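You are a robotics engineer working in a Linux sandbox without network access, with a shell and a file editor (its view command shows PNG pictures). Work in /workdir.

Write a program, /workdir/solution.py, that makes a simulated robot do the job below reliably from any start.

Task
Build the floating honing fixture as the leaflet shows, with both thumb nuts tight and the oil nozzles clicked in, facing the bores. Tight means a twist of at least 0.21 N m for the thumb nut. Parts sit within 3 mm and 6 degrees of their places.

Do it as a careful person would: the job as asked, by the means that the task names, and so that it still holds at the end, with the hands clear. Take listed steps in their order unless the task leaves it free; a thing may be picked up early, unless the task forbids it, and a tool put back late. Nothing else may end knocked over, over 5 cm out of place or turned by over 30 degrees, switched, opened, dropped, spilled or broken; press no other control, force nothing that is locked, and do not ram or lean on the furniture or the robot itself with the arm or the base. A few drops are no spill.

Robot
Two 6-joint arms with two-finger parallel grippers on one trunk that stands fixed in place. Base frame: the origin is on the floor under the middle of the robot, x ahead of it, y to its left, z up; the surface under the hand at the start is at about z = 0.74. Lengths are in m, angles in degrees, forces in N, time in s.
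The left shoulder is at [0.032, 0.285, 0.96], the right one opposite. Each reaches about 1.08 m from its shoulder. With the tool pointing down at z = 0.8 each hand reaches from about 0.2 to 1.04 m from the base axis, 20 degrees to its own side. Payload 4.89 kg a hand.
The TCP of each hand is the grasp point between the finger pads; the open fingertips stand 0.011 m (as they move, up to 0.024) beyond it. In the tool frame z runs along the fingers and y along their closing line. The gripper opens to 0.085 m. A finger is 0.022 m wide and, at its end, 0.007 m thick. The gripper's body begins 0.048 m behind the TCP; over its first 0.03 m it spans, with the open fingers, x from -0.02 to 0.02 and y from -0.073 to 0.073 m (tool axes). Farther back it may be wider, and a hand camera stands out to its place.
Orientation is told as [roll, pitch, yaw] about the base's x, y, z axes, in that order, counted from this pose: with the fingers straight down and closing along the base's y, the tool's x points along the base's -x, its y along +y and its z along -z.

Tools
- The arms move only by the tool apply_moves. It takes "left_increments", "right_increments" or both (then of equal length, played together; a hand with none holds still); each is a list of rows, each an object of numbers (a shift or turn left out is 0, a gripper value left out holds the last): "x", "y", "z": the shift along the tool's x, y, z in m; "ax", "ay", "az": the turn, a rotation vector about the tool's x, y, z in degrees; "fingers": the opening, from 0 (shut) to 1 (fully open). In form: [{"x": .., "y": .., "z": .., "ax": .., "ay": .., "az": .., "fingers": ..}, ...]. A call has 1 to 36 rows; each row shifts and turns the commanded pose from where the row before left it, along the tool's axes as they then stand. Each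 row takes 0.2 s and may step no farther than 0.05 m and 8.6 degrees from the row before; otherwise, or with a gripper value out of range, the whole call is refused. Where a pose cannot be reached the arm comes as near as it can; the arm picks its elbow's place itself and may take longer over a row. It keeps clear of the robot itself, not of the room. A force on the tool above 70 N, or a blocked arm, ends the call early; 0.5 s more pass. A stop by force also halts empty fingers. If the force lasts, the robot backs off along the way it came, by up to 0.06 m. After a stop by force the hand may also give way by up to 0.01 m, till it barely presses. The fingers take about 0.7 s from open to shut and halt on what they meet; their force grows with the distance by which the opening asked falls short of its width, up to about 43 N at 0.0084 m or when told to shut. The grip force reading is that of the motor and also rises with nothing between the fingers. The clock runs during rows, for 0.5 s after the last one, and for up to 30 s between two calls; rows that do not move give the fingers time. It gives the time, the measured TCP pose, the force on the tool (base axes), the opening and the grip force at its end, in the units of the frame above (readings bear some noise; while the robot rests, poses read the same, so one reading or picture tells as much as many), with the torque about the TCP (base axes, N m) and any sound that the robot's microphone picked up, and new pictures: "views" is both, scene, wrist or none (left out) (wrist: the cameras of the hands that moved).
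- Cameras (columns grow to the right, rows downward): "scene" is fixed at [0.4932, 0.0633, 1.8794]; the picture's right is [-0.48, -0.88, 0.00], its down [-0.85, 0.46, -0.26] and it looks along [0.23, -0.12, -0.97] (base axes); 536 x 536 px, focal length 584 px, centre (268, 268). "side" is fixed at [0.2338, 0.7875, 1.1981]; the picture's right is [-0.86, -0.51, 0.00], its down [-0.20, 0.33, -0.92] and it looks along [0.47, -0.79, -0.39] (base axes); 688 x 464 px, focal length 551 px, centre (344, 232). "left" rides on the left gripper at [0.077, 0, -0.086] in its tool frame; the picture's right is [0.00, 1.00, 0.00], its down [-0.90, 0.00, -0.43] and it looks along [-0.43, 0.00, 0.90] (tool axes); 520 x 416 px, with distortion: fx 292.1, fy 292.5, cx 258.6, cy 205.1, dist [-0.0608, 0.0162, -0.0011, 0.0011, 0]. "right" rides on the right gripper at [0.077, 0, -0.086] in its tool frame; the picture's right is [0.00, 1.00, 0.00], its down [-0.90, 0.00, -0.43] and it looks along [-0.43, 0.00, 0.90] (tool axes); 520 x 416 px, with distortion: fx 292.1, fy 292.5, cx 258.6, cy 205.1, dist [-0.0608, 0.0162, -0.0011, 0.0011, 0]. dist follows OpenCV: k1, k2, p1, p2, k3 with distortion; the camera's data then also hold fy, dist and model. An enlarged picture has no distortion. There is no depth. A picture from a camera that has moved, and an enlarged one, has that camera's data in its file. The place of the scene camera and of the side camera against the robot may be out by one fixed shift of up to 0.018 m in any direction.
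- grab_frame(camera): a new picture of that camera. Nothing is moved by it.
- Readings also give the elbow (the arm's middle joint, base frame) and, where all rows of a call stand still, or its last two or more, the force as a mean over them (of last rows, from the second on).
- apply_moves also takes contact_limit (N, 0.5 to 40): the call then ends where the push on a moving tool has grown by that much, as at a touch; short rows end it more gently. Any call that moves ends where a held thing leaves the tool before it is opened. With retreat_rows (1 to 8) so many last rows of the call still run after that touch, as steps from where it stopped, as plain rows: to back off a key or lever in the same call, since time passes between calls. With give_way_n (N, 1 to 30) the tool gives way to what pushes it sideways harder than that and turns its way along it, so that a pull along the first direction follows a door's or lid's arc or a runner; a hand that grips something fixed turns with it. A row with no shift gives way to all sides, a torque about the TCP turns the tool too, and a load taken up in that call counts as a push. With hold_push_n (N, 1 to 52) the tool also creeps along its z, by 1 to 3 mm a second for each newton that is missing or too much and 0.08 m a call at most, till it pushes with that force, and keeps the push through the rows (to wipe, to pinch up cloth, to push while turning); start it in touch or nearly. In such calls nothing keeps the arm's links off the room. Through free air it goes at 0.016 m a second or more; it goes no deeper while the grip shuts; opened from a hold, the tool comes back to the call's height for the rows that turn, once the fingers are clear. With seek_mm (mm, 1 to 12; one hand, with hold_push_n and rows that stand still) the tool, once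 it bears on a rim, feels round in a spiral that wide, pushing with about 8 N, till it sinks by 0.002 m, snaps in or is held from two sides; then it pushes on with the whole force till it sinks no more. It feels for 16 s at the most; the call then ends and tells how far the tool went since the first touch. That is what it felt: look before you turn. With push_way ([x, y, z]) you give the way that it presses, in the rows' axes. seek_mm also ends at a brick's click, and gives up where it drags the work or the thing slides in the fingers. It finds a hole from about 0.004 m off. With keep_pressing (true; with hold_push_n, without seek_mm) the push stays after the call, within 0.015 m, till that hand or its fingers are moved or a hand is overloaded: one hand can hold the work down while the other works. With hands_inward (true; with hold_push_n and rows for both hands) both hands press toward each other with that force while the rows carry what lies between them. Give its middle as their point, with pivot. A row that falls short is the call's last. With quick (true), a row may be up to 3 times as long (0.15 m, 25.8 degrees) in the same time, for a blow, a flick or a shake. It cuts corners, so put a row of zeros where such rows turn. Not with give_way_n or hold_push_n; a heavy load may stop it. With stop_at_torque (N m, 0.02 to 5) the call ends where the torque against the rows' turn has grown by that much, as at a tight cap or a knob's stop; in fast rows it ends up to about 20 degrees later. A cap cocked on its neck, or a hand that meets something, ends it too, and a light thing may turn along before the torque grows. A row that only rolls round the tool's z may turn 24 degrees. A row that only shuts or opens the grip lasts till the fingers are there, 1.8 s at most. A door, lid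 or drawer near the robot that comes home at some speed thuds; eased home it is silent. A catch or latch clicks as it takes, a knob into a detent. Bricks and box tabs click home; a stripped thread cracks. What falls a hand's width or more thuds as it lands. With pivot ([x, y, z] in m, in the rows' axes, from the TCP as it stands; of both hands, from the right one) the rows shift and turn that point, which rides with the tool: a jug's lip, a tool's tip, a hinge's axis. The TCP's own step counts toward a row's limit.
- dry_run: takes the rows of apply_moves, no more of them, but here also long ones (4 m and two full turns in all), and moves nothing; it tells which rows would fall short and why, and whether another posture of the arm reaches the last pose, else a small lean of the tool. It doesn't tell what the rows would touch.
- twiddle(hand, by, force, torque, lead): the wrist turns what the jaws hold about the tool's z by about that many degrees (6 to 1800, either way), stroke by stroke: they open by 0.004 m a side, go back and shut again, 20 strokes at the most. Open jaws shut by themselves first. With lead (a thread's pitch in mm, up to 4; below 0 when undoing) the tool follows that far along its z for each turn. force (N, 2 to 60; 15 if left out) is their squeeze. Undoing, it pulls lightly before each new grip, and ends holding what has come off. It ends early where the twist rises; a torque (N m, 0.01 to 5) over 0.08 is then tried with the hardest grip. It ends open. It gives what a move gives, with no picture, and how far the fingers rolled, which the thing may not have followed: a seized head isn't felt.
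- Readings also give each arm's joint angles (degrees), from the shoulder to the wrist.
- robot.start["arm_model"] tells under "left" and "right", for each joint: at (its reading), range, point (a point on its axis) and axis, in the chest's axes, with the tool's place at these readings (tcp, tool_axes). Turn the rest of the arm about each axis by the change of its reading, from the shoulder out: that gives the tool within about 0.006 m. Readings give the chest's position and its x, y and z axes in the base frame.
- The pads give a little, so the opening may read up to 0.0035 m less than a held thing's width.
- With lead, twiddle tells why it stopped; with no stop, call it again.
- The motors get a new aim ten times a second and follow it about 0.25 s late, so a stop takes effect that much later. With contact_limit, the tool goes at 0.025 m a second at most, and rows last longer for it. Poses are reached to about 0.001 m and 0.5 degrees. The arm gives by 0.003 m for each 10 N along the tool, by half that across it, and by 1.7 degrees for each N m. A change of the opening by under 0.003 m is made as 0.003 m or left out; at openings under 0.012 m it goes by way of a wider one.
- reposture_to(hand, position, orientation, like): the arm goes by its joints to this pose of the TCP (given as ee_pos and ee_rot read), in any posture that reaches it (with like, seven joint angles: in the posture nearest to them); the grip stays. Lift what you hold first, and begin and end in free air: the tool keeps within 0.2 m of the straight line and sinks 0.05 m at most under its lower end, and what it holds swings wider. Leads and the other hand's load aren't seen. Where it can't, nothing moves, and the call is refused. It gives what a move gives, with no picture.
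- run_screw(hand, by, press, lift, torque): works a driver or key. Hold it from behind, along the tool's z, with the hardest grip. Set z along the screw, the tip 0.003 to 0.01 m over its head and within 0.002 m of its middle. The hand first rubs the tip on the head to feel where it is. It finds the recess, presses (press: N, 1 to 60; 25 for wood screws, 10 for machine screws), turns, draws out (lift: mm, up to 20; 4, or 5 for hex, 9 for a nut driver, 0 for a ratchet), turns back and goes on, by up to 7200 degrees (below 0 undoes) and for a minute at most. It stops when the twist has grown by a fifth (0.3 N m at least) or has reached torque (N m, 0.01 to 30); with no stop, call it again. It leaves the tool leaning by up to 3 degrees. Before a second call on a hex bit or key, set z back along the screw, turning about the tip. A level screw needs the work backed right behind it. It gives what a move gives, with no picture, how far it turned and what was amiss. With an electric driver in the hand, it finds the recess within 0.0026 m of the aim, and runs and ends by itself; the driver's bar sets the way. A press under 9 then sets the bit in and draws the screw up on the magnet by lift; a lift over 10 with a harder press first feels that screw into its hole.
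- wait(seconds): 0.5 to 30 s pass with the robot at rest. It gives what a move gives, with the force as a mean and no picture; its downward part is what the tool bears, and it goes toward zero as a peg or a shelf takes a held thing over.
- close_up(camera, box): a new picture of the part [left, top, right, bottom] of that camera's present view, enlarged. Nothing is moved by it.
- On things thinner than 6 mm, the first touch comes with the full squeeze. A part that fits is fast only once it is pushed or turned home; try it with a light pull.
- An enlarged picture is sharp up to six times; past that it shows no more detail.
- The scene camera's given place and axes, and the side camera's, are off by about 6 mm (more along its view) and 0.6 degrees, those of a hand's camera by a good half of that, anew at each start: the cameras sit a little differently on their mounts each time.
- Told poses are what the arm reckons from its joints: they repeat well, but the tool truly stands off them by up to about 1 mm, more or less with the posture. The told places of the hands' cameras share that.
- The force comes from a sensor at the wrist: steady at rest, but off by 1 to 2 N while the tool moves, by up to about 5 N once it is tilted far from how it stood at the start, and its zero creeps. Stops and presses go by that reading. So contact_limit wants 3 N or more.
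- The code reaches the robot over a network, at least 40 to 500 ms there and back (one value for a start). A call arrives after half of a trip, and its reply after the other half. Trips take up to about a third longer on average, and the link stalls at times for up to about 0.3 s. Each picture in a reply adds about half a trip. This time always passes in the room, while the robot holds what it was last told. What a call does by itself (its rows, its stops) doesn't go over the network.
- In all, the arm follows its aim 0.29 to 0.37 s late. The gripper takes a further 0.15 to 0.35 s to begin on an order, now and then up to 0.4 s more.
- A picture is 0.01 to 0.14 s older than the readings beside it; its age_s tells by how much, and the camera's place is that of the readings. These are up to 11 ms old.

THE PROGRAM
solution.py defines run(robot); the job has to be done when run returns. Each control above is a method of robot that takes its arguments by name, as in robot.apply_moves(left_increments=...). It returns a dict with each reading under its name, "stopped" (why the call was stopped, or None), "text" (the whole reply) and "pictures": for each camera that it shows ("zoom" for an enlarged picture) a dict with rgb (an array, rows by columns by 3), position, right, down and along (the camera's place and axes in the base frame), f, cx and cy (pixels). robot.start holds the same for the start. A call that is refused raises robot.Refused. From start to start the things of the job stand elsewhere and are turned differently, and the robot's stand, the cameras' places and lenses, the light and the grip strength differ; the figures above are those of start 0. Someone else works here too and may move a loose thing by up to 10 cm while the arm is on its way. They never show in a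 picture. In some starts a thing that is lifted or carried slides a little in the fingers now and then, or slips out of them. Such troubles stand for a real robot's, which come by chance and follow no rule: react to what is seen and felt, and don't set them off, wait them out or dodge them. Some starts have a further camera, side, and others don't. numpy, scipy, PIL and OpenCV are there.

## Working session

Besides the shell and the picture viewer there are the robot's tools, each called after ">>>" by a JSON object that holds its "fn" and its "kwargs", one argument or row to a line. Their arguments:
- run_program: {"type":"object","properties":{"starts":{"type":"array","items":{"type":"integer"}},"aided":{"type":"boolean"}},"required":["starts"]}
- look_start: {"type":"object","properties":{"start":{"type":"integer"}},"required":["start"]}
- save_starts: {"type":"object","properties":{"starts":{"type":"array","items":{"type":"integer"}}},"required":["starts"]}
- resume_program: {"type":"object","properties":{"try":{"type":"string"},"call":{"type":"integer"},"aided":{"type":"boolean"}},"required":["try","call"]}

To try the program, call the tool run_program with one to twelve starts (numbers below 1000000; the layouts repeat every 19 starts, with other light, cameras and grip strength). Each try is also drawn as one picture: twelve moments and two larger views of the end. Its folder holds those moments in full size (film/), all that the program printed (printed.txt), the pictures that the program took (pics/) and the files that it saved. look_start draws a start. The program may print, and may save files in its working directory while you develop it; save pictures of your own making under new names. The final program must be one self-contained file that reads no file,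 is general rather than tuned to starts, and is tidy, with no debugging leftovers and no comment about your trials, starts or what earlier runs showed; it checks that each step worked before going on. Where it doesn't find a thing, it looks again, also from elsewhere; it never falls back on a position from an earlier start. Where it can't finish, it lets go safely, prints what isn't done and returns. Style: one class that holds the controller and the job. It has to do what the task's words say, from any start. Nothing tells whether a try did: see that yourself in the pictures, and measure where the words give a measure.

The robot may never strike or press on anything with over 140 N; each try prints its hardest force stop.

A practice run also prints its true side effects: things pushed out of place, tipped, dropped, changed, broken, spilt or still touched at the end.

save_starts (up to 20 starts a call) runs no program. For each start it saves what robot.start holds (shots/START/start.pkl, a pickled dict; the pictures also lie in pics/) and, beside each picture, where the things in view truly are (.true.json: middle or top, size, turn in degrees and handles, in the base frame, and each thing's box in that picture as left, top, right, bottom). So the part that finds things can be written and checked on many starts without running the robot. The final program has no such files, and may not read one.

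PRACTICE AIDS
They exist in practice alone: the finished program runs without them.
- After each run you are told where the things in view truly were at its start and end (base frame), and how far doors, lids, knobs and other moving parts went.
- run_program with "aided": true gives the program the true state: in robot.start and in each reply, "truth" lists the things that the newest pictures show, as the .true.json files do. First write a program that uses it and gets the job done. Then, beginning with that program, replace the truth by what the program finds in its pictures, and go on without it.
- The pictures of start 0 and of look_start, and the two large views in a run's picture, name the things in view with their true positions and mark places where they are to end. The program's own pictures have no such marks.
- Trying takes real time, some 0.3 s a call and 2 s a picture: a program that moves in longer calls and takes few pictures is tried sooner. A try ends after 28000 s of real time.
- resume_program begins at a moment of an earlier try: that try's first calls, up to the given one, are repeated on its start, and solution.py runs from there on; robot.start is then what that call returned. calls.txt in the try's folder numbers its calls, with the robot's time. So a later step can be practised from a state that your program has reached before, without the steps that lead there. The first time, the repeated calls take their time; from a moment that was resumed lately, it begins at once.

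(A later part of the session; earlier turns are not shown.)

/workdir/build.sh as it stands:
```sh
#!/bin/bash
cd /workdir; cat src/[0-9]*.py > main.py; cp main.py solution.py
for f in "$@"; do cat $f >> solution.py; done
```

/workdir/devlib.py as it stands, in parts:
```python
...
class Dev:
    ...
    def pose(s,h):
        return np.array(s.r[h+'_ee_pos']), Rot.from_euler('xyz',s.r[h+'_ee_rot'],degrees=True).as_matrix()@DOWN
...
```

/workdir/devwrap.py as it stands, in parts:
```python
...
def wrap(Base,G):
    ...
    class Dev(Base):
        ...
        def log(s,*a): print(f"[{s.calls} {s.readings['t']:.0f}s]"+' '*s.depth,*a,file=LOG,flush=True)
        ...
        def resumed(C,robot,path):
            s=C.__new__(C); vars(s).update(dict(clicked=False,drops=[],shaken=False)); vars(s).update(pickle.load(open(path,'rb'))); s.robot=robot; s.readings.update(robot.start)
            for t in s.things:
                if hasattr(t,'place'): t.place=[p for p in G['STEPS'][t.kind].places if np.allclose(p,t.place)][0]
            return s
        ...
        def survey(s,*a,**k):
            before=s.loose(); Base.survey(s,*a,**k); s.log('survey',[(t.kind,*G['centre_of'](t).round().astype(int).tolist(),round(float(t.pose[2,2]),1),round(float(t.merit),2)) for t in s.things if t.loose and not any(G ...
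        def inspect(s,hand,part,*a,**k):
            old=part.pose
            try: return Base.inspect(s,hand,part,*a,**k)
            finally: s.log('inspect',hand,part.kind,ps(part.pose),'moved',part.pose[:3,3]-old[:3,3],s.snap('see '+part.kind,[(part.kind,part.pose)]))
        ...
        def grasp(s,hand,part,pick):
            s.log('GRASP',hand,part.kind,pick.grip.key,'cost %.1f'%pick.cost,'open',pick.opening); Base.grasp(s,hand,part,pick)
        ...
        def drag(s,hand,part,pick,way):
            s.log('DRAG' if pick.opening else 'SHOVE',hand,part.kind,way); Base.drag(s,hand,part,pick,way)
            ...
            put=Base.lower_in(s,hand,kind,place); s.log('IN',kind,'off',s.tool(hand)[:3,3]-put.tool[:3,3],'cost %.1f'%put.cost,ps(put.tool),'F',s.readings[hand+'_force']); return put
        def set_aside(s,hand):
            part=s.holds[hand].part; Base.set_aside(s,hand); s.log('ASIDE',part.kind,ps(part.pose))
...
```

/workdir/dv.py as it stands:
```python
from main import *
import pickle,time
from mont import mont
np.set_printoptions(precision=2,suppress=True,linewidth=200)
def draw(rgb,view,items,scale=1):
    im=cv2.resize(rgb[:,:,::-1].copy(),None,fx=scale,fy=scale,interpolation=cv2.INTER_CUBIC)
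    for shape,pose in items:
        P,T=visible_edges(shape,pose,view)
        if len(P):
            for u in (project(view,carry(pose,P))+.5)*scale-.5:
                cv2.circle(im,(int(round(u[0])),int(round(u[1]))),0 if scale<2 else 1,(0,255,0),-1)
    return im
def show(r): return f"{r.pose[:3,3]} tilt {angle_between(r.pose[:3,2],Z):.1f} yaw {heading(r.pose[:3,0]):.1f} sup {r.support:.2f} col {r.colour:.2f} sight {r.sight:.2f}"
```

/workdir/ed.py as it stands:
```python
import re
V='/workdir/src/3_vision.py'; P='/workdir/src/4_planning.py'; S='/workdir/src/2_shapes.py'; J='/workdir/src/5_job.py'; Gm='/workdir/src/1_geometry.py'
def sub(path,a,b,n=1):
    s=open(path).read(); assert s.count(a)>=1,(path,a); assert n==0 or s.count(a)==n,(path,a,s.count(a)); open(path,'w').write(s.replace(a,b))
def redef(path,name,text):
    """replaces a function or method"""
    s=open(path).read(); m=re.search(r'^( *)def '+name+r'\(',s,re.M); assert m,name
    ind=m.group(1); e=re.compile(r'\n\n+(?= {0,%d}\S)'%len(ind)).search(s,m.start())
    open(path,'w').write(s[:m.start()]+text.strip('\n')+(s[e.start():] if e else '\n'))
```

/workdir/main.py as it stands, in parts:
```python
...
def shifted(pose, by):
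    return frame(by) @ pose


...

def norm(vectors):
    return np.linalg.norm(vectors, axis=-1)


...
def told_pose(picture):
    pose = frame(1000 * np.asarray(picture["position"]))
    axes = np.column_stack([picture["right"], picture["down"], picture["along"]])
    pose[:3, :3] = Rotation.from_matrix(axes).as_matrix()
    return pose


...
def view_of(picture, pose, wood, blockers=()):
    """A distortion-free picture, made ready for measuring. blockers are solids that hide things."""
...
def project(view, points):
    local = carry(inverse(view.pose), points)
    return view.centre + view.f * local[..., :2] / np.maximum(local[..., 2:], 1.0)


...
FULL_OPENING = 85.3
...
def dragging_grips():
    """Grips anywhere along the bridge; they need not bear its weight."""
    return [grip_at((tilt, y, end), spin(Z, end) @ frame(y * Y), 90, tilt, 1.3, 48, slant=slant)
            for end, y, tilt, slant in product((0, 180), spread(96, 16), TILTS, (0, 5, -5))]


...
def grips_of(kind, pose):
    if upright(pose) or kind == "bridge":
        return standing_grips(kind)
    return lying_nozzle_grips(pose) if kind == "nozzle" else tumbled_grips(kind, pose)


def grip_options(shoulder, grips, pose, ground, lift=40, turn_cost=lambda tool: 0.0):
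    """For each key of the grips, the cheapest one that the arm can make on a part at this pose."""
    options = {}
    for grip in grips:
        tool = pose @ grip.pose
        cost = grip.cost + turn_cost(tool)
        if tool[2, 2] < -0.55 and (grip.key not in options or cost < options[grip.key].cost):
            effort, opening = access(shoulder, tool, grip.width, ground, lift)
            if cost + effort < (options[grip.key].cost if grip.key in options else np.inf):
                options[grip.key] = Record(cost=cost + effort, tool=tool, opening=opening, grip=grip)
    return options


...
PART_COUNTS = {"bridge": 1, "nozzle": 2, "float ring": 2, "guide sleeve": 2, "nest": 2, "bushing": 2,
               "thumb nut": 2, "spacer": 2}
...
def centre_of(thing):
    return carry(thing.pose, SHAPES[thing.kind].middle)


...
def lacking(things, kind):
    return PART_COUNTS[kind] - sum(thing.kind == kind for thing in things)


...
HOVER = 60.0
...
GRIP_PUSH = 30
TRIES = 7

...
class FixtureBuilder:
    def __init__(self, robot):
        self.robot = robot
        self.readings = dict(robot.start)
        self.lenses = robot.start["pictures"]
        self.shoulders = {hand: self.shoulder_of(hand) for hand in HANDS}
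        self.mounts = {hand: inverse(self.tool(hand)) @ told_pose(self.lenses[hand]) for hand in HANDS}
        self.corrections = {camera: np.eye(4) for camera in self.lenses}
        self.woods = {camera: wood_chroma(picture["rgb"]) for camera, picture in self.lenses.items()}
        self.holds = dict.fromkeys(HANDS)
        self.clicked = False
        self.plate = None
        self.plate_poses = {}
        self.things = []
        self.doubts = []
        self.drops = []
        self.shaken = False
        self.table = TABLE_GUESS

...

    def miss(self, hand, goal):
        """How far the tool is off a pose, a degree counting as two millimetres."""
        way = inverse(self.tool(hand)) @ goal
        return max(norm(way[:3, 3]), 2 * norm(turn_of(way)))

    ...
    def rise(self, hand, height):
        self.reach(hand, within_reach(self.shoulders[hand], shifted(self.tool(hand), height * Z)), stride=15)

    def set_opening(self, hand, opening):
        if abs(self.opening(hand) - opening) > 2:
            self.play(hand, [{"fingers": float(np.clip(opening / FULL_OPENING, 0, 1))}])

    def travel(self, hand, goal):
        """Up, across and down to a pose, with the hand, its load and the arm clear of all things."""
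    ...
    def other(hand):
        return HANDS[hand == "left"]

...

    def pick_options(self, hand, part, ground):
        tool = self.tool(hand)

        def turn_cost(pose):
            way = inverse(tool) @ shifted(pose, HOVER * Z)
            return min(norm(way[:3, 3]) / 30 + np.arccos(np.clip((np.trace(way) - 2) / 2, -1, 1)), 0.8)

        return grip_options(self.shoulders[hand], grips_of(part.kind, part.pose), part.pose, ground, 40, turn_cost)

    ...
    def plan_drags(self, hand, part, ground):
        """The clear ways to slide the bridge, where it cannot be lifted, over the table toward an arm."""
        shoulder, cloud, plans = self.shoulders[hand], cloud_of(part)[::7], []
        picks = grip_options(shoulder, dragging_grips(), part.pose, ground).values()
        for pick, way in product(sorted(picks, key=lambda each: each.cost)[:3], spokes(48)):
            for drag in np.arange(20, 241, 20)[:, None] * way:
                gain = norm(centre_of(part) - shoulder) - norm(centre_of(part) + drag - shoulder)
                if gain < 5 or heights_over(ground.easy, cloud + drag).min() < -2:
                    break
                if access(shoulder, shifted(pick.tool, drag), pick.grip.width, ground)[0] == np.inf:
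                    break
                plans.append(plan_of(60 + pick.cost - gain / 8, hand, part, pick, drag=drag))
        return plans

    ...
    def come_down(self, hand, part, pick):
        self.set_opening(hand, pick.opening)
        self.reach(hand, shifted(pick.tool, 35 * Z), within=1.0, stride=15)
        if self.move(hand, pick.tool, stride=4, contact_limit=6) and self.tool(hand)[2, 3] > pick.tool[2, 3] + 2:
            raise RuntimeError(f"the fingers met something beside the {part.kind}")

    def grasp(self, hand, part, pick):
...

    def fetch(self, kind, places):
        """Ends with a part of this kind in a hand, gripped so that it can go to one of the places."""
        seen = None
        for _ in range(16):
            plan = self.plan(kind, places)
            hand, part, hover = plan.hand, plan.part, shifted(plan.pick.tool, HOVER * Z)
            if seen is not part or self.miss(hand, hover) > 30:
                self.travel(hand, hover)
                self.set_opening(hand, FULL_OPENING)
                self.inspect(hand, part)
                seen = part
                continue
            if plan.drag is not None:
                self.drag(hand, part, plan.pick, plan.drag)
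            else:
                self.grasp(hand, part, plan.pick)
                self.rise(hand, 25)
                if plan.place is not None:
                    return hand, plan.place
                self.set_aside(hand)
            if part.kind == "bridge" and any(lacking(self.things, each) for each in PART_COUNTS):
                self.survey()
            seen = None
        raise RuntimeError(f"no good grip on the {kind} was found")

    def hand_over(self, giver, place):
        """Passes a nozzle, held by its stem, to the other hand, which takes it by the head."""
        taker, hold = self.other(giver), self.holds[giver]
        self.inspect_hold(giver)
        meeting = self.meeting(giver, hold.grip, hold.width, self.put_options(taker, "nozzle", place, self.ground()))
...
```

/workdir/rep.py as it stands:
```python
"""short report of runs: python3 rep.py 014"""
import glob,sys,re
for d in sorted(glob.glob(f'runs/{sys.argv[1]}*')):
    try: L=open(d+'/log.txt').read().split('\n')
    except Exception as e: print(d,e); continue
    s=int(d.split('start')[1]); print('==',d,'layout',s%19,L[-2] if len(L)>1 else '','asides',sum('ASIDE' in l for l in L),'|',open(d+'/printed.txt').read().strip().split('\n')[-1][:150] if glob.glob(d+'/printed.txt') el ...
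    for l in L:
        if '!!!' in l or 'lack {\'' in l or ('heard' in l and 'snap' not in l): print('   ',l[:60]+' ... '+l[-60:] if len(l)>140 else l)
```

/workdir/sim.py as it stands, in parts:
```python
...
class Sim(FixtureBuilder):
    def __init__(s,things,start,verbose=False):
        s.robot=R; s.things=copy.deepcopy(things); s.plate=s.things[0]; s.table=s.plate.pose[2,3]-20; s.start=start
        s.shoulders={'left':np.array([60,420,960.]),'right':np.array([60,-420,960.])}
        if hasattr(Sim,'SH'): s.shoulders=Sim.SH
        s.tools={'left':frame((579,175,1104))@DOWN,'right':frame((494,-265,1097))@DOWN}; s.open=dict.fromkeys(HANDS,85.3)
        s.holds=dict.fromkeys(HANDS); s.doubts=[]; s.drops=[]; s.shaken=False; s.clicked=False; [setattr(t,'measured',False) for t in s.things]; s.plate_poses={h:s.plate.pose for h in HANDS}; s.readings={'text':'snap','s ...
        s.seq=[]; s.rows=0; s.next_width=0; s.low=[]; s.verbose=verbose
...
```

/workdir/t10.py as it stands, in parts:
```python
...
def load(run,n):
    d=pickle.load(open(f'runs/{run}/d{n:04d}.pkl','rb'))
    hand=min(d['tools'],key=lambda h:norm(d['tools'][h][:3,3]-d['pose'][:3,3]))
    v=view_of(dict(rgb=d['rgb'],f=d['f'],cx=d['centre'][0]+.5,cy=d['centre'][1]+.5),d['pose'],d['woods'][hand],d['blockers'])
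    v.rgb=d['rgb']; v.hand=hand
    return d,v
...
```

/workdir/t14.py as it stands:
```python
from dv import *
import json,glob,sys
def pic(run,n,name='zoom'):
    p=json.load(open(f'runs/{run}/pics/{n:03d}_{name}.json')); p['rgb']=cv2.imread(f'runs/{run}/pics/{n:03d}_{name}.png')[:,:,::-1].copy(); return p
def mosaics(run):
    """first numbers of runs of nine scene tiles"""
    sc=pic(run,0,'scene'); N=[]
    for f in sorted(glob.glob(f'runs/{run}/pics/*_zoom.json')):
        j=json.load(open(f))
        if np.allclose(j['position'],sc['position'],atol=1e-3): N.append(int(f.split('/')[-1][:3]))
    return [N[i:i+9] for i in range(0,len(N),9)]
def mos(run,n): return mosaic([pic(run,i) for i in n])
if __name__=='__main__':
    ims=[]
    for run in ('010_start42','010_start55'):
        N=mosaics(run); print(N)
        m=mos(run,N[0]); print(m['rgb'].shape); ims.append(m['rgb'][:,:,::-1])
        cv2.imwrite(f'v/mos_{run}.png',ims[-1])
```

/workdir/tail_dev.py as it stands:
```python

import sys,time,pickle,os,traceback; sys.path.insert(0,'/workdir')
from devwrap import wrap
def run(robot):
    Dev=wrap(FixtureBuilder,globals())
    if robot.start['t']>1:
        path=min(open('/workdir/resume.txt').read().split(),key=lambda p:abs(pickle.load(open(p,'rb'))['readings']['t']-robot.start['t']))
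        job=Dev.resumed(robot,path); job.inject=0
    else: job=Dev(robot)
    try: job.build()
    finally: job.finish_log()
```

View /workdir/v/m1.png

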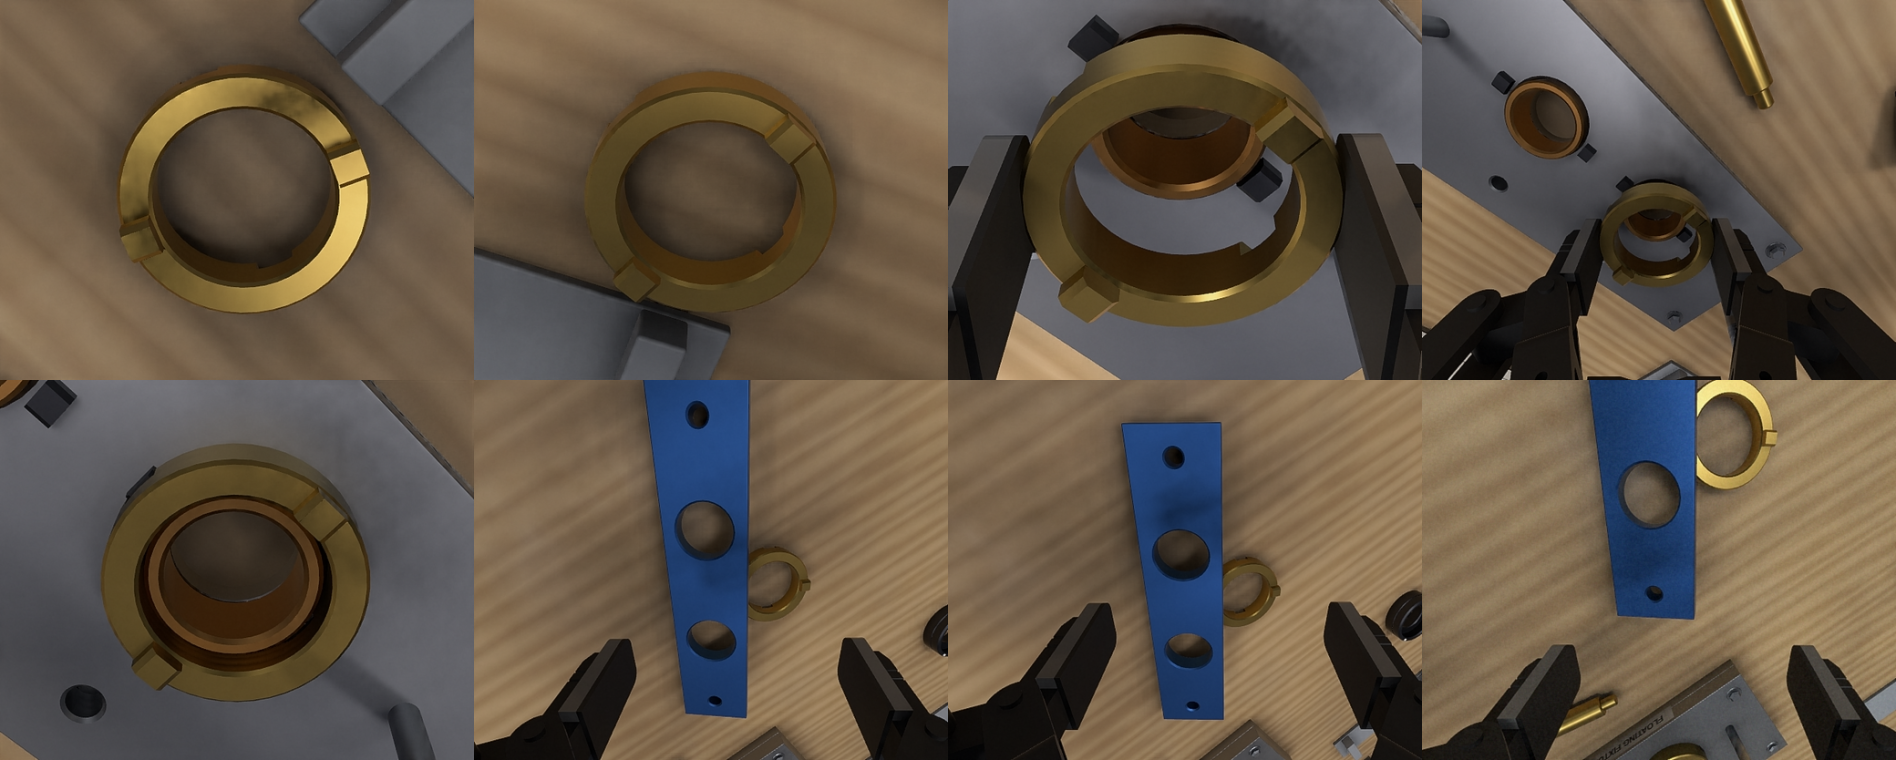

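```bash
cd /workdir && python3 - <<'E'
from ed import *
redef(J,'fetch','''
    def fetch(self, kind, places):
        """Ends with a part of this kind in a hand, gripped so that it can go to one of the places.
        A part is measured from over the planned grip, and again if that changes the plan."""
        seen = []
        for _ in range(24):
            plan = self.plan(kind, places)
            hand, part, hover = plan.hand, plan.part, shifted(plan.pick.tool, HOVER * Z)
            looks = sum(each is part for each in seen)
            if not looks or self.miss(hand, hover) > 30:
                self.travel(hand, hover)
                if looks < 3:
                    self.set_opening(hand, FULL_OPENING)
                    self.inspect(hand, part)
                    seen.append(part)
                    continue
            if plan.drag is not None:
                self.drag(hand, part, plan.pick, plan.drag)
            else:
                self.grasp(hand, part, plan.pick)
                self.rise(hand, 25)
                if plan.place is not None:
                    return hand, plan.place
                self.set_aside(hand)
            if part.kind == "bridge" and any(lacking(self.things, each) for each in PART_COUNTS):
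                self.survey()
            seen = []
        raise RuntimeError(f"no good grip on the {kind} was found")
''')
sub(J,'''pick.tool[2, 3] + 2:
            raise RuntimeError(f"the fingers met''','''pick.tool[2, 3] + 2:
            self.snags.append(pick.tool)
            raise RuntimeError(f"the fingers met''')
sub(J,'''        self.drops = []
''','''        self.drops = []
        self.snags = []
''')
redef(J,'pick_options','''
    def pick_options(self, hand, part, ground, grips=None):
        """The grips that a hand can make on a part. Those near to where the hand is cost a little
        less, and those where the fingers have met something before cost much more."""
        tool = self.tool(hand)

        def extra_cost(pose):
            return min(apart(tool, shifted(pose, HOVER * Z)) / 40, 0.8) + 15 * sum(apart(snag, pose) < 18 for snag in self.snags)

        return grip_options(self.shoulders[hand], grips or grips_of(part.kind, part.pose), part.pose, ground, 40, extra_cost)
''')
redef(J,'miss','''
    def miss(self, hand, goal):
        return apart(self.tool(hand), goal)
''')
sub(J,"picks = grip_options(shoulder, dragging_grips(), part.pose, ground).values()","picks = self.pick_options(hand, part, ground, dragging_grips()).values()")
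sub(J,"TRIES = 7","TRIES = 10")
sub(Gm,'''def norm(vectors):''','''def apart(pose, other):
    """How far two poses are apart, a degree counting as two millimetres."""
    cosine = np.clip(((pose[:3, :3] * other[:3, :3]).sum() - 1) / 2, -1, 1)
    return max(norm(pose[:3, 3] - other[:3, 3]), 2 * np.degrees(np.arccos(cosine)))


def norm(vectors):''')
sub(P,"turn_cost=lambda tool: 0.0","extra_cost=lambda tool: 0.0")
sub(P,"turn_cost(tool)","extra_cost(tool)")
sub('/workdir/devwrap.py',"drops=[],shaken=False","drops=[],snags=[],shaken=False")
sub('/workdir/sim.py',"s.drops=[];","s.drops=[]; s.snags=[];")
sub('/workdir/devwrap.py',"        def set_aside(s,hand):","""        def plan(s,kind,places):
            p=Base.plan(s,kind,places)
            if p.cost>9: s.log('plan %.1f'%p.cost,p.hand,p.part.kind,getattr(getattr(p.pick,'grip',0),'key',0),p.drag,p.place is not None)
            return p
        def set_aside(s,hand):""")
E
./build.sh tail_dev.py; timeout 500 python3 sim.py 29 25 28
```

```text
10 34s rows 1797 briL0 sleR1! sleR6 sleL1! rinL2! rinL2 rinR0! nesL0! nesL1! busR0! busR7 busL0! spaR0! spaR1! briR0! nutR0! nutR0! nozR0! nozR6/sl-6 nozL0! []
6 25s rows 1491 sleL1! sleR4 sleL1! briL0 rinL0! rinL0! nesL0! nesL0! busL2! busR1! spaR2! spaL4! briL0! nutL0! nutR0! nozR0! nozR2! []
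9 33s rows 1513 sleR1! sleR4! rinL0! rinL6! nesL0! nesL4! busR0! busL0! spaR0! spaL2! briL0! nutR0! nutR0! nozR0! nozR9/sl6 nozL0! []
```

>>> {"fn": "run_program", "kwargs": {
  "starts": [124,126,127,129,130,132]
}}

```text
start 124: the program ran to its end; ended at 1459 s after 620 calls; force stops 0; side effects: none; picture: runs/021_start124/film.png
truly, at the start (base frame, m): bronze guide sleeve middle [0.98, -0.007, 0.749], turned -123.0 degrees; brass float ring middle [0.62, 0.19, 0.748], turned -31.0 degrees; black nest middle [0.788, 0.326, 0.749], turned -59.0 degrees; raw bushing middle [0.752, -0.235, 0.75], turned 38.0 degrees; spacer sleeve middle [0.824, -0.158, 0.761], turned 70.0 degrees; bronze guide sleeve middle [0.694, -0.094, 0.749], turned 4.0 degrees; brass float ring middle [0.896, 0.327, 0.748], turned 66.0 degrees; black nest middle [0.961, 0.425, 0.749], turned -40.0 degrees; raw bushing middle [1.065, -0.303, 0.75], turned -132.0 degrees; spacer sleeve middle [0.762, -0.135, 0.761], turned -166.0 degrees; blue clamp bridge middle [0.638, 0.171, 0.759], turned -28.0 degrees; thumb nut middle [0.892, -0.417, 0.75], turned -92.0 degrees; oil nozzle middle [0.729, -0.008, 0.745], turned -9.0 degrees; thumb nut middle [0.93, -0.36, 0.75], turned 5.0 degrees; oil nozzle middle [0.883, -0.27, 0.745], turned 44.0 degrees
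truly, at the end (base frame, m): bronze guide sleeve middle [0.81, 0.037, 0.757], turned -154.0 degrees; brass float ring middle [0.81, -0.037, 0.768], turned -90.0 degrees; black nest middle [0.81, 0.037, 0.781], turned 1.0 degrees; raw bushing middle [0.81, 0.036, 0.792], turned -55.0 degrees; spacer sleeve middle [0.809, 0.092, 0.781], turned 38.0 degrees; bronze guide sleeve middle [0.81, -0.037, 0.757], turned 49.0 degrees; brass float ring middle [0.81, 0.037, 0.768], turned 90.0 degrees; black nest middle [0.81, -0.037, 0.781], turned 0.0 degrees; raw bushing middle [0.81, -0.037, 0.792], turned -72.0 degrees; spacer sleeve middle [0.81, -0.092, 0.781], turned -135.0 degrees; blue clamp bridge middle [0.81, 0.0, 0.809], turned -90.0 degrees; thumb nut middle [0.81, -0.092, 0.825], turned 142.0 degrees; oil nozzle middle [0.849, -0.037, 0.796], turned -90.0 degrees; thumb nut middle [0.81, 0.092, 0.825], turned -2.0 degrees; oil nozzle middle [0.849, 0.037, 0.796], turned -89.0 degrees
Mishap: the guide sleeve is not where it was seen.
Mishap: the fingers met something beside the bridge.
Mishap: the nest has slipped out of the left hand.
Mishap: the bushing has slipped out of the right hand.
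The fixture is built.

start 126: the program ran to its end; ended at 449 s after 233 calls; force stops 0; side effects: none; picture: runs/021_start126/film.png
truly, at the start (base frame, m): bronze guide sleeve middle [0.802, 0.421, 0.749], turned 131.0 degrees; brass float ring middle [0.733, 0.115, 0.748], turned 130.0 degrees; black nest middle [0.641, 0.098, 0.749], turned 45.0 degrees; raw bushing middle [0.908, -0.074, 0.75], turned 76.0 degrees; spacer sleeve middle [0.74, -0.202, 0.761], turned 73.0 degrees; bronze guide sleeve middle [0.822, 0.29, 0.749], turned -135.0 degrees; brass float ring middle [0.922, 0.047, 0.748], turned 122.0 degrees; black nest middle [0.697, 0.377, 0.749], turned 155.0 degrees; raw bushing middle [0.627, -0.047, 0.75], turned 108.0 degrees; spacer sleeve middle [0.884, -0.295, 0.761], turned -91.0 degrees; blue clamp bridge middle [0.987, 0.426, 0.756], turned -156.0 degrees; thumb nut middle [1.055, -0.237, 0.75], turned 96.0 degrees; oil nozzle middle [0.722, 0.044, 0.745], turned 172.0 degrees; thumb nut middle [0.734, -0.088, 0.75], turned -136.0 degrees; oil nozzle middle [0.989, -0.042, 0.745], turned 121.0 degrees
truly, at the end (base frame, m): bronze guide sleeve middle [0.81, 0.013, 0.757], turned 175.0 degrees; brass float ring middle [0.733, 0.115, 0.748], turned 130.0 degrees; black nest middle [0.609, 0.1, 0.749], turned 45.0 degrees; raw bushing middle [0.908, -0.074, 0.75], turned 76.0 degrees; spacer sleeve middle [0.74, -0.202, 0.761], turned 73.0 degrees; bronze guide sleeve middle [0.81, 0.087, 0.757], turned 165.0 degrees; brass float ring middle [0.81, 0.013, 0.768], turned 90.0 degrees; black nest middle [0.697, 0.377, 0.749], turned 155.0 degrees; raw bushing middle [0.629, -0.039, 0.75], turned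 108.0 degrees; spacer sleeve middle [0.884, -0.295, 0.761], turned -91.0 degrees; blue clamp bridge middle [0.987, 0.426, 0.756], turned -156.0 degrees; thumb nut middle [1.055, -0.237, 0.75], turned 96.0 degrees; oil nozzle middle [0.722, 0.044, 0.745], turned 172.0 degrees; thumb nut middle [0.61, -0.14, 0.75], turned -135.0 degrees; oil nozzle middle [0.989, -0.042, 0.745], turned 121.0 degrees
Mishap: no float ring can be gripped.
Mishap: no float ring can be gripped.
Mishap: no float ring can be gripped.
Mishap: no float ring can be gripped.
Mishap: no float ring can be gripped.
Mishap: no float ring can be gripped.
Mishap: no float ring can be gripped.
Mishap: no float ring can be gripped.
Mishap: no float ring can be gripped.
Mishap: no float ring can be gripped.
Not fitted: 1 x float ring, 2 x nest, 2 x bushing, 2 x spacer, 1 x bridge, 2 x thumb nut, 2 x nozzle

start 127: the program ran to its end; ended at 1486 s after 541 calls; force stops 0; side effects: none; picture: runs/021_start127/film.png
truly, at the start (base frame, m): bronze guide sleeve middle [0.724, -0.105, 0.749], turned 29.0 degrees; brass float ring middle [0.934, 0.004, 0.748], turned -64.0 degrees; black nest middle [0.626, 0.283, 0.749], turned 72.0 degrees; raw bushing middle [0.712, -0.402, 0.75], turned -54.0 degrees; spacer sleeve middle [0.845, -0.529, 0.761], turned 102.0 degrees; bronze guide sleeve middle [0.97, -0.116, 0.749], turned 154.0 degrees; brass float ring middle [0.826, 0.406, 0.748], turned 146.0 degrees; black nest middle [0.766, 0.097, 0.749], turned 55.0 degrees; raw bushing middle [0.87, -0.47, 0.75], turned 31.0 degrees; spacer sleeve middle [0.89, -0.211, 0.761], turned -146.0 degrees; blue clamp bridge middle [0.967, 0.124, 0.762], turned -90.0 degrees; thumb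 nut middle [0.786, -0.546, 0.75], turned 70.0 degrees; oil nozzle middle [0.632, -0.209, 0.745], turned -104.0 degrees; thumb nut middle [0.81, -0.336, 0.75], turned 116.0 degrees; oil nozzle middle [0.949, -0.231, 0.745], turned 14.0 degrees
truly, at the end (base frame, m): bronze guide sleeve middle [0.81, -0.137, 0.757], turned 74.0 degrees; brass float ring middle [0.81, -0.137, 0.768], turned -90.0 degrees; black nest middle [0.811, -0.063, 0.781], turned 0.0 degrees; raw bushing middle [0.811, -0.063, 0.792], turned -54.0 degrees; spacer sleeve middle [0.81, -0.192, 0.781], turned 72.0 degrees; bronze guide sleeve middle [0.81, -0.062, 0.757], turned -147.0 degrees; brass float ring middle [0.81, -0.063, 0.768], turned 90.0 degrees; black nest middle [0.811, -0.137, 0.781], turned 0.0 degrees; raw bushing middle [0.811, -0.136, 0.792], turned 31.0 degrees; spacer sleeve middle [0.81, -0.007, 0.781], turned -101.0 degrees; blue clamp bridge middle [0.81, -0.1, 0.809], turned -90.0 degrees; thumb nut middle [0.81, -0.008, 0.825], turned 58.0 degrees; oil nozzle middle [0.849, -0.137, 0.796], turned -89.0 degrees; thumb nut middle [0.81, -0.192, 0.825], turned 107.0 degrees; oil nozzle middle [0.849, -0.064, 0.796], turned -90.0 degrees
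Mishap: the guide sleeve is not where it was seen.
Mishap: the guide sleeve has slipped out of the right hand.
Mishap: the nozzle has slipped out of the right hand.
The fixture is built.

start 129: the program ran to its end; ended at 1298 s after 453 calls; force stops 0; side effects: none; picture: runs/021_start129/film.png
truly, at the start (base frame, m): bronze guide sleeve middle [0.747, 0.165, 0.749], turned 6.0 degrees; brass float ring middle [0.916, -0.009, 0.748], turned 147.0 degrees; black nest middle [0.665, 0.038, 0.749], turned 106.0 degrees; raw bushing middle [0.857, -0.167, 0.75], turned 100.0 degrees; spacer sleeve middle [0.712, -0.304, 0.761], turned 167.0 degrees; bronze guide sleeve middle [0.753, 0.478, 0.749], turned -60.0 degrees; brass float ring middle [0.808, 0.288, 0.748], turned -18.0 degrees; black nest middle [0.697, 0.35, 0.749], turned -173.0 degrees; raw bushing middle [0.758, -0.218, 0.75], turned 80.0 degrees; spacer sleeve middle [0.779, -0.287, 0.761], turned 47.0 degrees; blue clamp bridge middle [0.783, 0.407, 0.752], turned -102.0 degrees; thumb nut middle [0.684, -0.044, 0.75], turned -79.0 degrees; oil nozzle middle [0.738, 0.011, 0.754], turned 164.0 degrees; thumb nut middle [0.707, -0.114, 0.75], turned 179.0 degrees; oil nozzle middle [0.848, -0.432, 0.745], turned 84.0 degrees
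truly, at the end (base frame, m): bronze guide sleeve middle [0.81, 0.037, 0.757], turned -39.0 degrees; brass float ring middle [0.81, -0.037, 0.768], turned 90.0 degrees; black nest middle [0.81, -0.037, 0.781], turned -180.0 degrees; raw bushing middle [0.81, 0.037, 0.792], turned 100.0 degrees; spacer sleeve middle [0.811, 0.092, 0.781], turned 76.0 degrees; bronze guide sleeve middle [0.81, -0.037, 0.757], turned -105.0 degrees; brass float ring middle [0.81, 0.037, 0.768], turned -90.0 degrees; black nest middle [0.81, 0.036, 0.781], turned 180.0 degrees; raw bushing middle [0.81, -0.037, 0.792], turned 81.0 degrees; spacer sleeve middle [0.81, -0.092, 0.781], turned 92.0 degrees; blue clamp bridge middle [0.81, 0.001, 0.809], turned -90.0 degrees; thumb nut middle [0.81, 0.092, 0.825], turned -85.0 degrees; oil nozzle middle [0.848, -0.037, 0.796], turned -90.0 degrees; thumb nut middle [0.81, -0.092, 0.825], turned 174.0 degrees; oil nozzle middle [0.849, 0.037, 0.797], turned -90.0 degrees
Mishap: the nest is not where it was seen.
The fixture is built.

start 130: the program ran to its end; ended at 1357 s after 509 calls; force stops 0; side effects: none; picture: runs/021_start130/film.png
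truly, at the start (base frame, m): bronze guide sleeve middle [0.575, 0.322, 0.749], turned -151.0 degrees; brass float ring middle [0.9, 0.427, 0.748], turned 16.0 degrees; black nest middle [0.604, 0.234, 0.749], turned -89.0 degrees; raw bushing middle [0.824, -0.314, 0.75], turned -82.0 degrees; spacer sleeve middle [0.889, -0.45, 0.761], turned 93.0 degrees; bronze guide sleeve middle [0.688, 0.071, 0.749], turned 18.0 degrees; brass float ring middle [0.796, 0.211, 0.748], turned 114.0 degrees; black nest middle [1.012, 0.385, 0.749], turned -120.0 degrees; raw bushing middle [0.754, -0.185, 0.75], turned -102.0 degrees; spacer sleeve middle [0.996, -0.363, 0.761], turned 42.0 degrees; blue clamp bridge middle [0.9, 0.197, 0.746], turned 103.0 degrees; thumb nut middle [0.715, -0.367, 0.75], turned -48.0 degrees; oil nozzle middle [0.939, -0.098, 0.745], turned 16.0 degrees; thumb nut middle [0.856, -0.154, 0.75], turned -53.0 degrees; oil nozzle middle [0.983, -0.305, 0.745], turned 128.0 degrees
truly, at the end (base frame, m): bronze guide sleeve middle [0.81, 0.037, 0.757], turned 149.0 degrees; brass float ring middle [0.81, -0.037, 0.768], turned -90.0 degrees; black nest middle [0.811, 0.037, 0.781], turned 0.0 degrees; raw bushing middle [0.81, -0.036, 0.792], turned -81.0 degrees; spacer sleeve middle [0.81, -0.092, 0.781], turned 62.0 degrees; bronze guide sleeve middle [0.81, -0.037, 0.757], turned 49.0 degrees; brass float ring middle [0.81, 0.037, 0.768], turned 90.0 degrees; black nest middle [0.81, -0.036, 0.781], turned 180.0 degrees; raw bushing middle [0.811, 0.037, 0.792], turned -98.0 degrees; spacer sleeve middle [0.81, 0.093, 0.781], turned 87.0 degrees; blue clamp bridge middle [0.811, 0.0, 0.809], turned 90.0 degrees; thumb nut middle [0.81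, -0.092, 0.825], turned -53.0 degrees; oil nozzle middle [0.848, -0.037, 0.796], turned -89.0 degrees; thumb nut middle [0.81, 0.092, 0.825], turned -69.0 degrees; oil nozzle middle [0.849, 0.037, 0.796], turned -90.0 degrees
Mishap: the nest has slipped out of the left hand.
Mishap: the bushing has slipped out of the right hand.
The fixture is built.

start 132: the program ran to its end; ended at 1723 s after 630 calls; force stops 0; side effects: none; picture: runs/021_start132/film.png
truly, at the start (base frame, m): bronze guide sleeve middle [0.688, 0.193, 0.749], turned 85.0 degrees; brass float ring middle [0.982, -0.058, 0.748], turned 89.0 degrees; black nest middle [0.898, 0.37, 0.749], turned 100.0 degrees; raw bushing middle [1.007, -0.332, 0.75], turned -76.0 degrees; spacer sleeve middle [0.769, 0.086, 0.761], turned -53.0 degrees; bronze guide sleeve middle [0.744, 0.021, 0.749], turned 95.0 degrees; brass float ring middle [0.903, 0.154, 0.748], turned -146.0 degrees; black nest middle [0.659, 0.341, 0.749], turned -119.0 degrees; raw bushing middle [0.889, -0.351, 0.75], turned 108.0 degrees; spacer sleeve middle [0.895, -0.122, 0.761], turned -157.0 degrees; blue clamp bridge middle [0.913, 0.143, 0.762], turned -32.0 degrees; thumb nut middle [0.743, -0.113, 0.75], turned 70.0 degrees; oil nozzle middle [0.676, -0.218, 0.745], turned 81.0 degrees; thumb nut middle [0.671, -0.372, 0.75], turned -41.0 degrees; oil nozzle middle [0.945, -0.445, 0.745], turned 117.0 degrees
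truly, at the end (base frame, m): 
Mishap: the guide sleeve has slipped out of the left hand.
Mishap: the bushing has slipped out of the right hand.
Mishap: the nozzle has slipped out of the right hand.
Mishap: the nozzle is not where it was seen.
Mishap: the nozzle is not where it was seen.
The fixture is built.
```

```bash
cd /workdir; python3 rep.py 021
```

```text
== runs/021_start124 layout 10 [620 1458s] cpu 120 asides 7 | The fixture is built.
    [42 85s] lack {'float ring': 1}
    [65 123s] !!! the guide sleeve is not where it was seen
    [77 136s] survey [('guide sleeve', 922, -15, 750, 1.0, 0.93)] lack {'float ring': 1}
    [165 284s] !!! the fingers met something beside the bridge
    [230 411s] !!! the nest has slipped out of the left hand
    [298 516s] !!! the bushing has slipped out of the right hand
== runs/021_start126 layout 12 [233 358s] cpu 110 asides 3 | Not fitted: 1 x float ring, 2 x nest, 2 x bushing, 2 x spacer, 1 x bridge, 2 x thumb nut, 2 x nozzle
    [150 348s] !!! no float ring can be gripped
    [161 358s] !!! no float ring can be gripped
    [170 358s] !!! no float ring can be gripped
    [179 358s] !!! no float ring can be gripped
    [188 358s] !!! no float ring can be gripped
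    [197 358s] !!! no float ring can be gripped
    [206 358s] !!! no float ring can be gripped
    [215 358s] !!! no float ring can be gripped
    [224 358s] !!! no float ring can be gripped
    [233 358s] !!! no float ring can be gripped
== runs/021_start127 layout 13 [541 1486s] cpu 98 asides 2 | The fixture is built.
    [67 146s] !!! the guide sleeve is not where it was seen
    [103 222s] !!! the guide sleeve has slipped out of the right hand
    [399 1184s]   ~ apply_moves {} [0.6649, -0.0496, 0.8986] F [ ... ng left the tool; the commanded pose is now the measured one
    [399 1184s] !!! the nozzle has slipped out of the right hand
== runs/021_start129 layout 15 [453 1298s] cpu 128 asides 1 | The fixture is built.
    [167 343s] !!! the nest is not where it was seen
== runs/021_start130 layout 16 [509 1356s] cpu 89 asides 3 | The fixture is built.
    [161 302s] !!! the nest has slipped out of the left hand
    [229 419s] !!! the bushing has slipped out of the right hand
== runs/021_start132 layout 18 [630 1723s] cpu 117 asides 3 | The fixture is built.
    [42 101s] lack {'float ring': 1}
    [76 172s] !!! the guide sleeve has slipped out of the left hand
    [88 182s] survey [('guide sleeve', 819, 8, 769, 1.0, 0.96)] lack {'float ring': 1}
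    [247 526s] !!! the bushing has slipped out of the right hand
    [459 1326s] !!! the nozzle has slipped out of the right hand
    [508 1444s] !!! the nozzle is not where it was seen
    [556 1560s] !!! the nozzle is not where it was seen
```

```bash
cd /workdir; grep -v -E "hold |plate |closed" runs/021_start126/log.txt | cut -c1-190 | head -60; python3 - <<'E'
from t14 import *
run='021_start126'
m=mos(run,mosaics(run)[-1]); im=m['rgb'][:,:,::-1]
ck=pickle.load(open(f'runs/{run}/ck161.pkl','rb'))
v=view_of(m,told_pose(m)@ck['corrections']['scene'],ck['woods']['scene'])
u=project(v,np.array([[730,80,745.]]))[0].astype(int)
cv2.imwrite('v/m1.png',cv2.resize(im[max(0,u[1]-230):u[1]+230,max(0,u[0]-300):u[0]+300],None,fx=1.6,fy=1.6))
for t in ck['things']:
    print(t.kind,t.loose,centre_of(t).round(0),t.pose[:3,2].round(2),getattr(t,'measured',None),getattr(t,'moves',None))
E
```

```text
[42 98s] lack {}
[42 98s] CHECKPOINT 42
[47 115s] inspect left guide sleeve [822.9 290.3 739.7] tilt0.0 yaw0.0 moved [ 0.9 -1.8 -0.1] sup=0.87 col=0.96 sig=1.00 mer=0.85
[47 115s] GRASP left guide sleeve (0, 13.3, 0, 0) cost 1.1 open 51.0
[60 143s] IN guide sleeve off [ 0.1 -0.7  0.1] cost 0.0 [810.7  85.8 783.2] tilt0.3 yaw120.1 F [-1.4, 1.7, 4.9]
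[65 150s] SEAT left guide sleeve [-0.  -0.8  0.7] tilt0.5 yaw0.1 sup=0.94 col=0.96 sig=0.78 mer=0.92
[65 150s] CHECKPOINT 65
[68 156s] inspect left guide sleeve [803.8 421.2 739.7] tilt0.0 yaw0.0 moved [ 1.  -2.3 -0.3] sup=0.85 col=0.96 sig=0.99 mer=0.83
[68 156s] GRASP left guide sleeve (0, 13.3, 0, 0) cost 1.1 open 51.0
[81 182s] IN guide sleeve off [0.5 0.2 0.4] cost 0.3 [810.4  13.8 783.3] tilt0.1 yaw-120.1 F [-1.7, 0.1, 4.1]
[86 189s] SEAT left guide sleeve [0.7 0.6 0.6] tilt0.3 yaw0.1 sup=0.90 col=0.96 sig=0.77 mer=0.87
[86 189s] CHECKPOINT 86
[86 189s] plan 11.1 left float ring (-20, 2, 165, 0) None False
[88 194s] inspect left float ring [922.7  46.9 739.7] tilt0.0 yaw32.0 moved [ 0.2 -1.2 -0.5] sup=0.44 col=0.96 sig=0.96 mer=0.42
[88 194s] GRASP left float ring (-10, 2, 135, 0) cost 4.1 open 68.0
[101 218s] IN float ring off [-0.2 -0.2  1. ] cost 0.0 [810.   13.  783.1] tilt9.8 yaw134.7 F [-0.3, 0.2, 0.4]
[105 223s] SEAT left float ring [ 0.5 -0.1  0.9] tilt0.3 yaw-0.3 sup=0.88 col=0.95 sig=0.95 mer=0.85
[105 223s] CHECKPOINT 105
[105 223s] plan 14.8 right nozzle ('stem', 0, 38, 0, 0) None False
[110 240s] inspect right nozzle [723.8  -0.  738.1] tilt84.6 yaw166.5 moved [ 0.8  2.3 -8.4] sup=0.79 col=0.99 sig=0.92 mer=0.78
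[110 240s] plan 13.3 right float ring (30, 2, 165, 0) None False
[112 246s] inspect right float ring [732.7 116.6 739.7] tilt0.0 yaw39.7 moved [-0.4  0.5 -2.4] sup=0.74 col=0.95 sig=0.99 mer=0.71
[112 246s] plan 14.8 right nest (0, 3, 30, 0) None False
[114 256s] inspect right nest [641.5  98.8 739.7] tilt0.0 yaw44.8 moved [ 0.8  0.5 -0.4] sup=0.82 col=0.99 sig=0.96 mer=0.81
[114 256s] plan 14.0 right nest (0, 3, 165, 0) None False
[114 256s] GRASP right nest (0, 3, 165, 0) cost 0.0 open 68.0
[124 280s] ASIDE nest [610.  101.3 739.7] tilt0.0 yaw44.8
[124 280s] plan 14.8 right thumb nut (0, 7, 0, 0) None False
[126 285s] inspect right thumb nut [734.4 -86.6 739.7] tilt0.0 yaw-0.0 moved [ 0.4  0.3 -0.5] sup=0.83 col=0.98 sig=0.82 mer=0.82
[126 285s] plan 14.0 right thumb nut (0, 7, 0, 0) None False
[126 285s] GRASP right thumb nut (0, 7, 0, 0) cost 0.0 open 45.6
[136 309s] ASIDE thumb nut [ 610.4 -139.8  739.7] tilt0.0 yaw-0.1
[136 309s] plan 14.8 left bushing (0, 3, 0, 0) None False
[140 324s] inspect left bushing [628.1 -47.9 739.7] tilt0.0 yaw0.0 moved [ 1.4 -1.  -0.4] sup=0.84 col=0.98 sig=1.00 mer=0.83
[140 324s] plan 14.1 left bushing (0, 3, 0, 0) None False
[140 324s] GRASP left bushing (0, 3, 0, 0) cost 0.1 open 58.0
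[150 348s] ASIDE bushing [629.9 -39.7 739.7] tilt0.0 yaw0.0
[150 348s] !!! no float ring can be gripped
[161 358s] survey [] lack {}
[161 358s] CHECKPOINT 161
[161 358s] !!! no float ring can be gripped
[170 358s] survey [] lack {}
[170 358s] CHECKPOINT 170
[170 358s] !!! no float ring can be gripped
[179 358s] survey [] lack {}
[179 358s] CHECKPOINT 179
[179 358s] !!! no float ring can be gripped
[188 358s] survey [] lack {}
[188 358s] CHECKPOINT 188
[188 358s] !!! no float ring can be gripped
[197 358s] survey [] lack {}
[197 358s] CHECKPOINT 197
[197 358s] !!! no float ring can be gripped
[206 358s] survey [] lack {}
[206 358s] CHECKPOINT 206
[206 358s] !!! no float ring can be gripped
[215 358s] survey [] lack {}
[215 358s] CHECKPOINT 215
[215 358s] !!! no float ring can be gripped
[224 358s] survey [] lack {}
plate False [823.  51. 783.] [0. 0. 1.] None None
leaflet False [1132.   62.  878.] [ 0.01 -0.01  1.  ] None None
rest False [955. 312. 748.] [-0. -0.  1.] None None
holder False [ 960. -200.  747.] [-0. -0.  1.] None None
float ring False [810.  14. 768.] [0. 0. 1.] True 0
guide sleeve False [810.  14. 757.] [0. 0. 1.] True 0
guide sleeve False [810.  88. 757.] [0. 0. 1.] True 0
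bridge True [987. 429. 756.] [0.02 0.09 1.  ] False 0
nozzle True [723.  47. 740.] [0.21 0.97 0.09] True 0
nozzle True [988. -41. 747.] [0.88 0.47 0.1 ] False 0
float ring True [733. 117. 748.] [-0.  0.  1.] True 0
nest True [610. 101. 749.] [0. 0. 1.] True 1
nest True [697. 379. 749.] [-0.02 -0.01  1.  ] False 0
bushing True [630. -40. 750.] [-0. -0.  1.] True 1
bushing True [908. -73. 750.] [ 0.01 -0.01  1.  ] False 0
thumb nut True [ 610. -140.  750.] [0. 0. 1.] True 1
thumb nut True [1055. -235.  750.] [ 0.04 -0.03  1.  ] False 0
spacer True [ 740. -202.  761.] [ 0.01 -0.01  1.  ] False 0
spacer True [ 884. -294.  761.] [ 0.01 -0.02  1.  ] False 0
```

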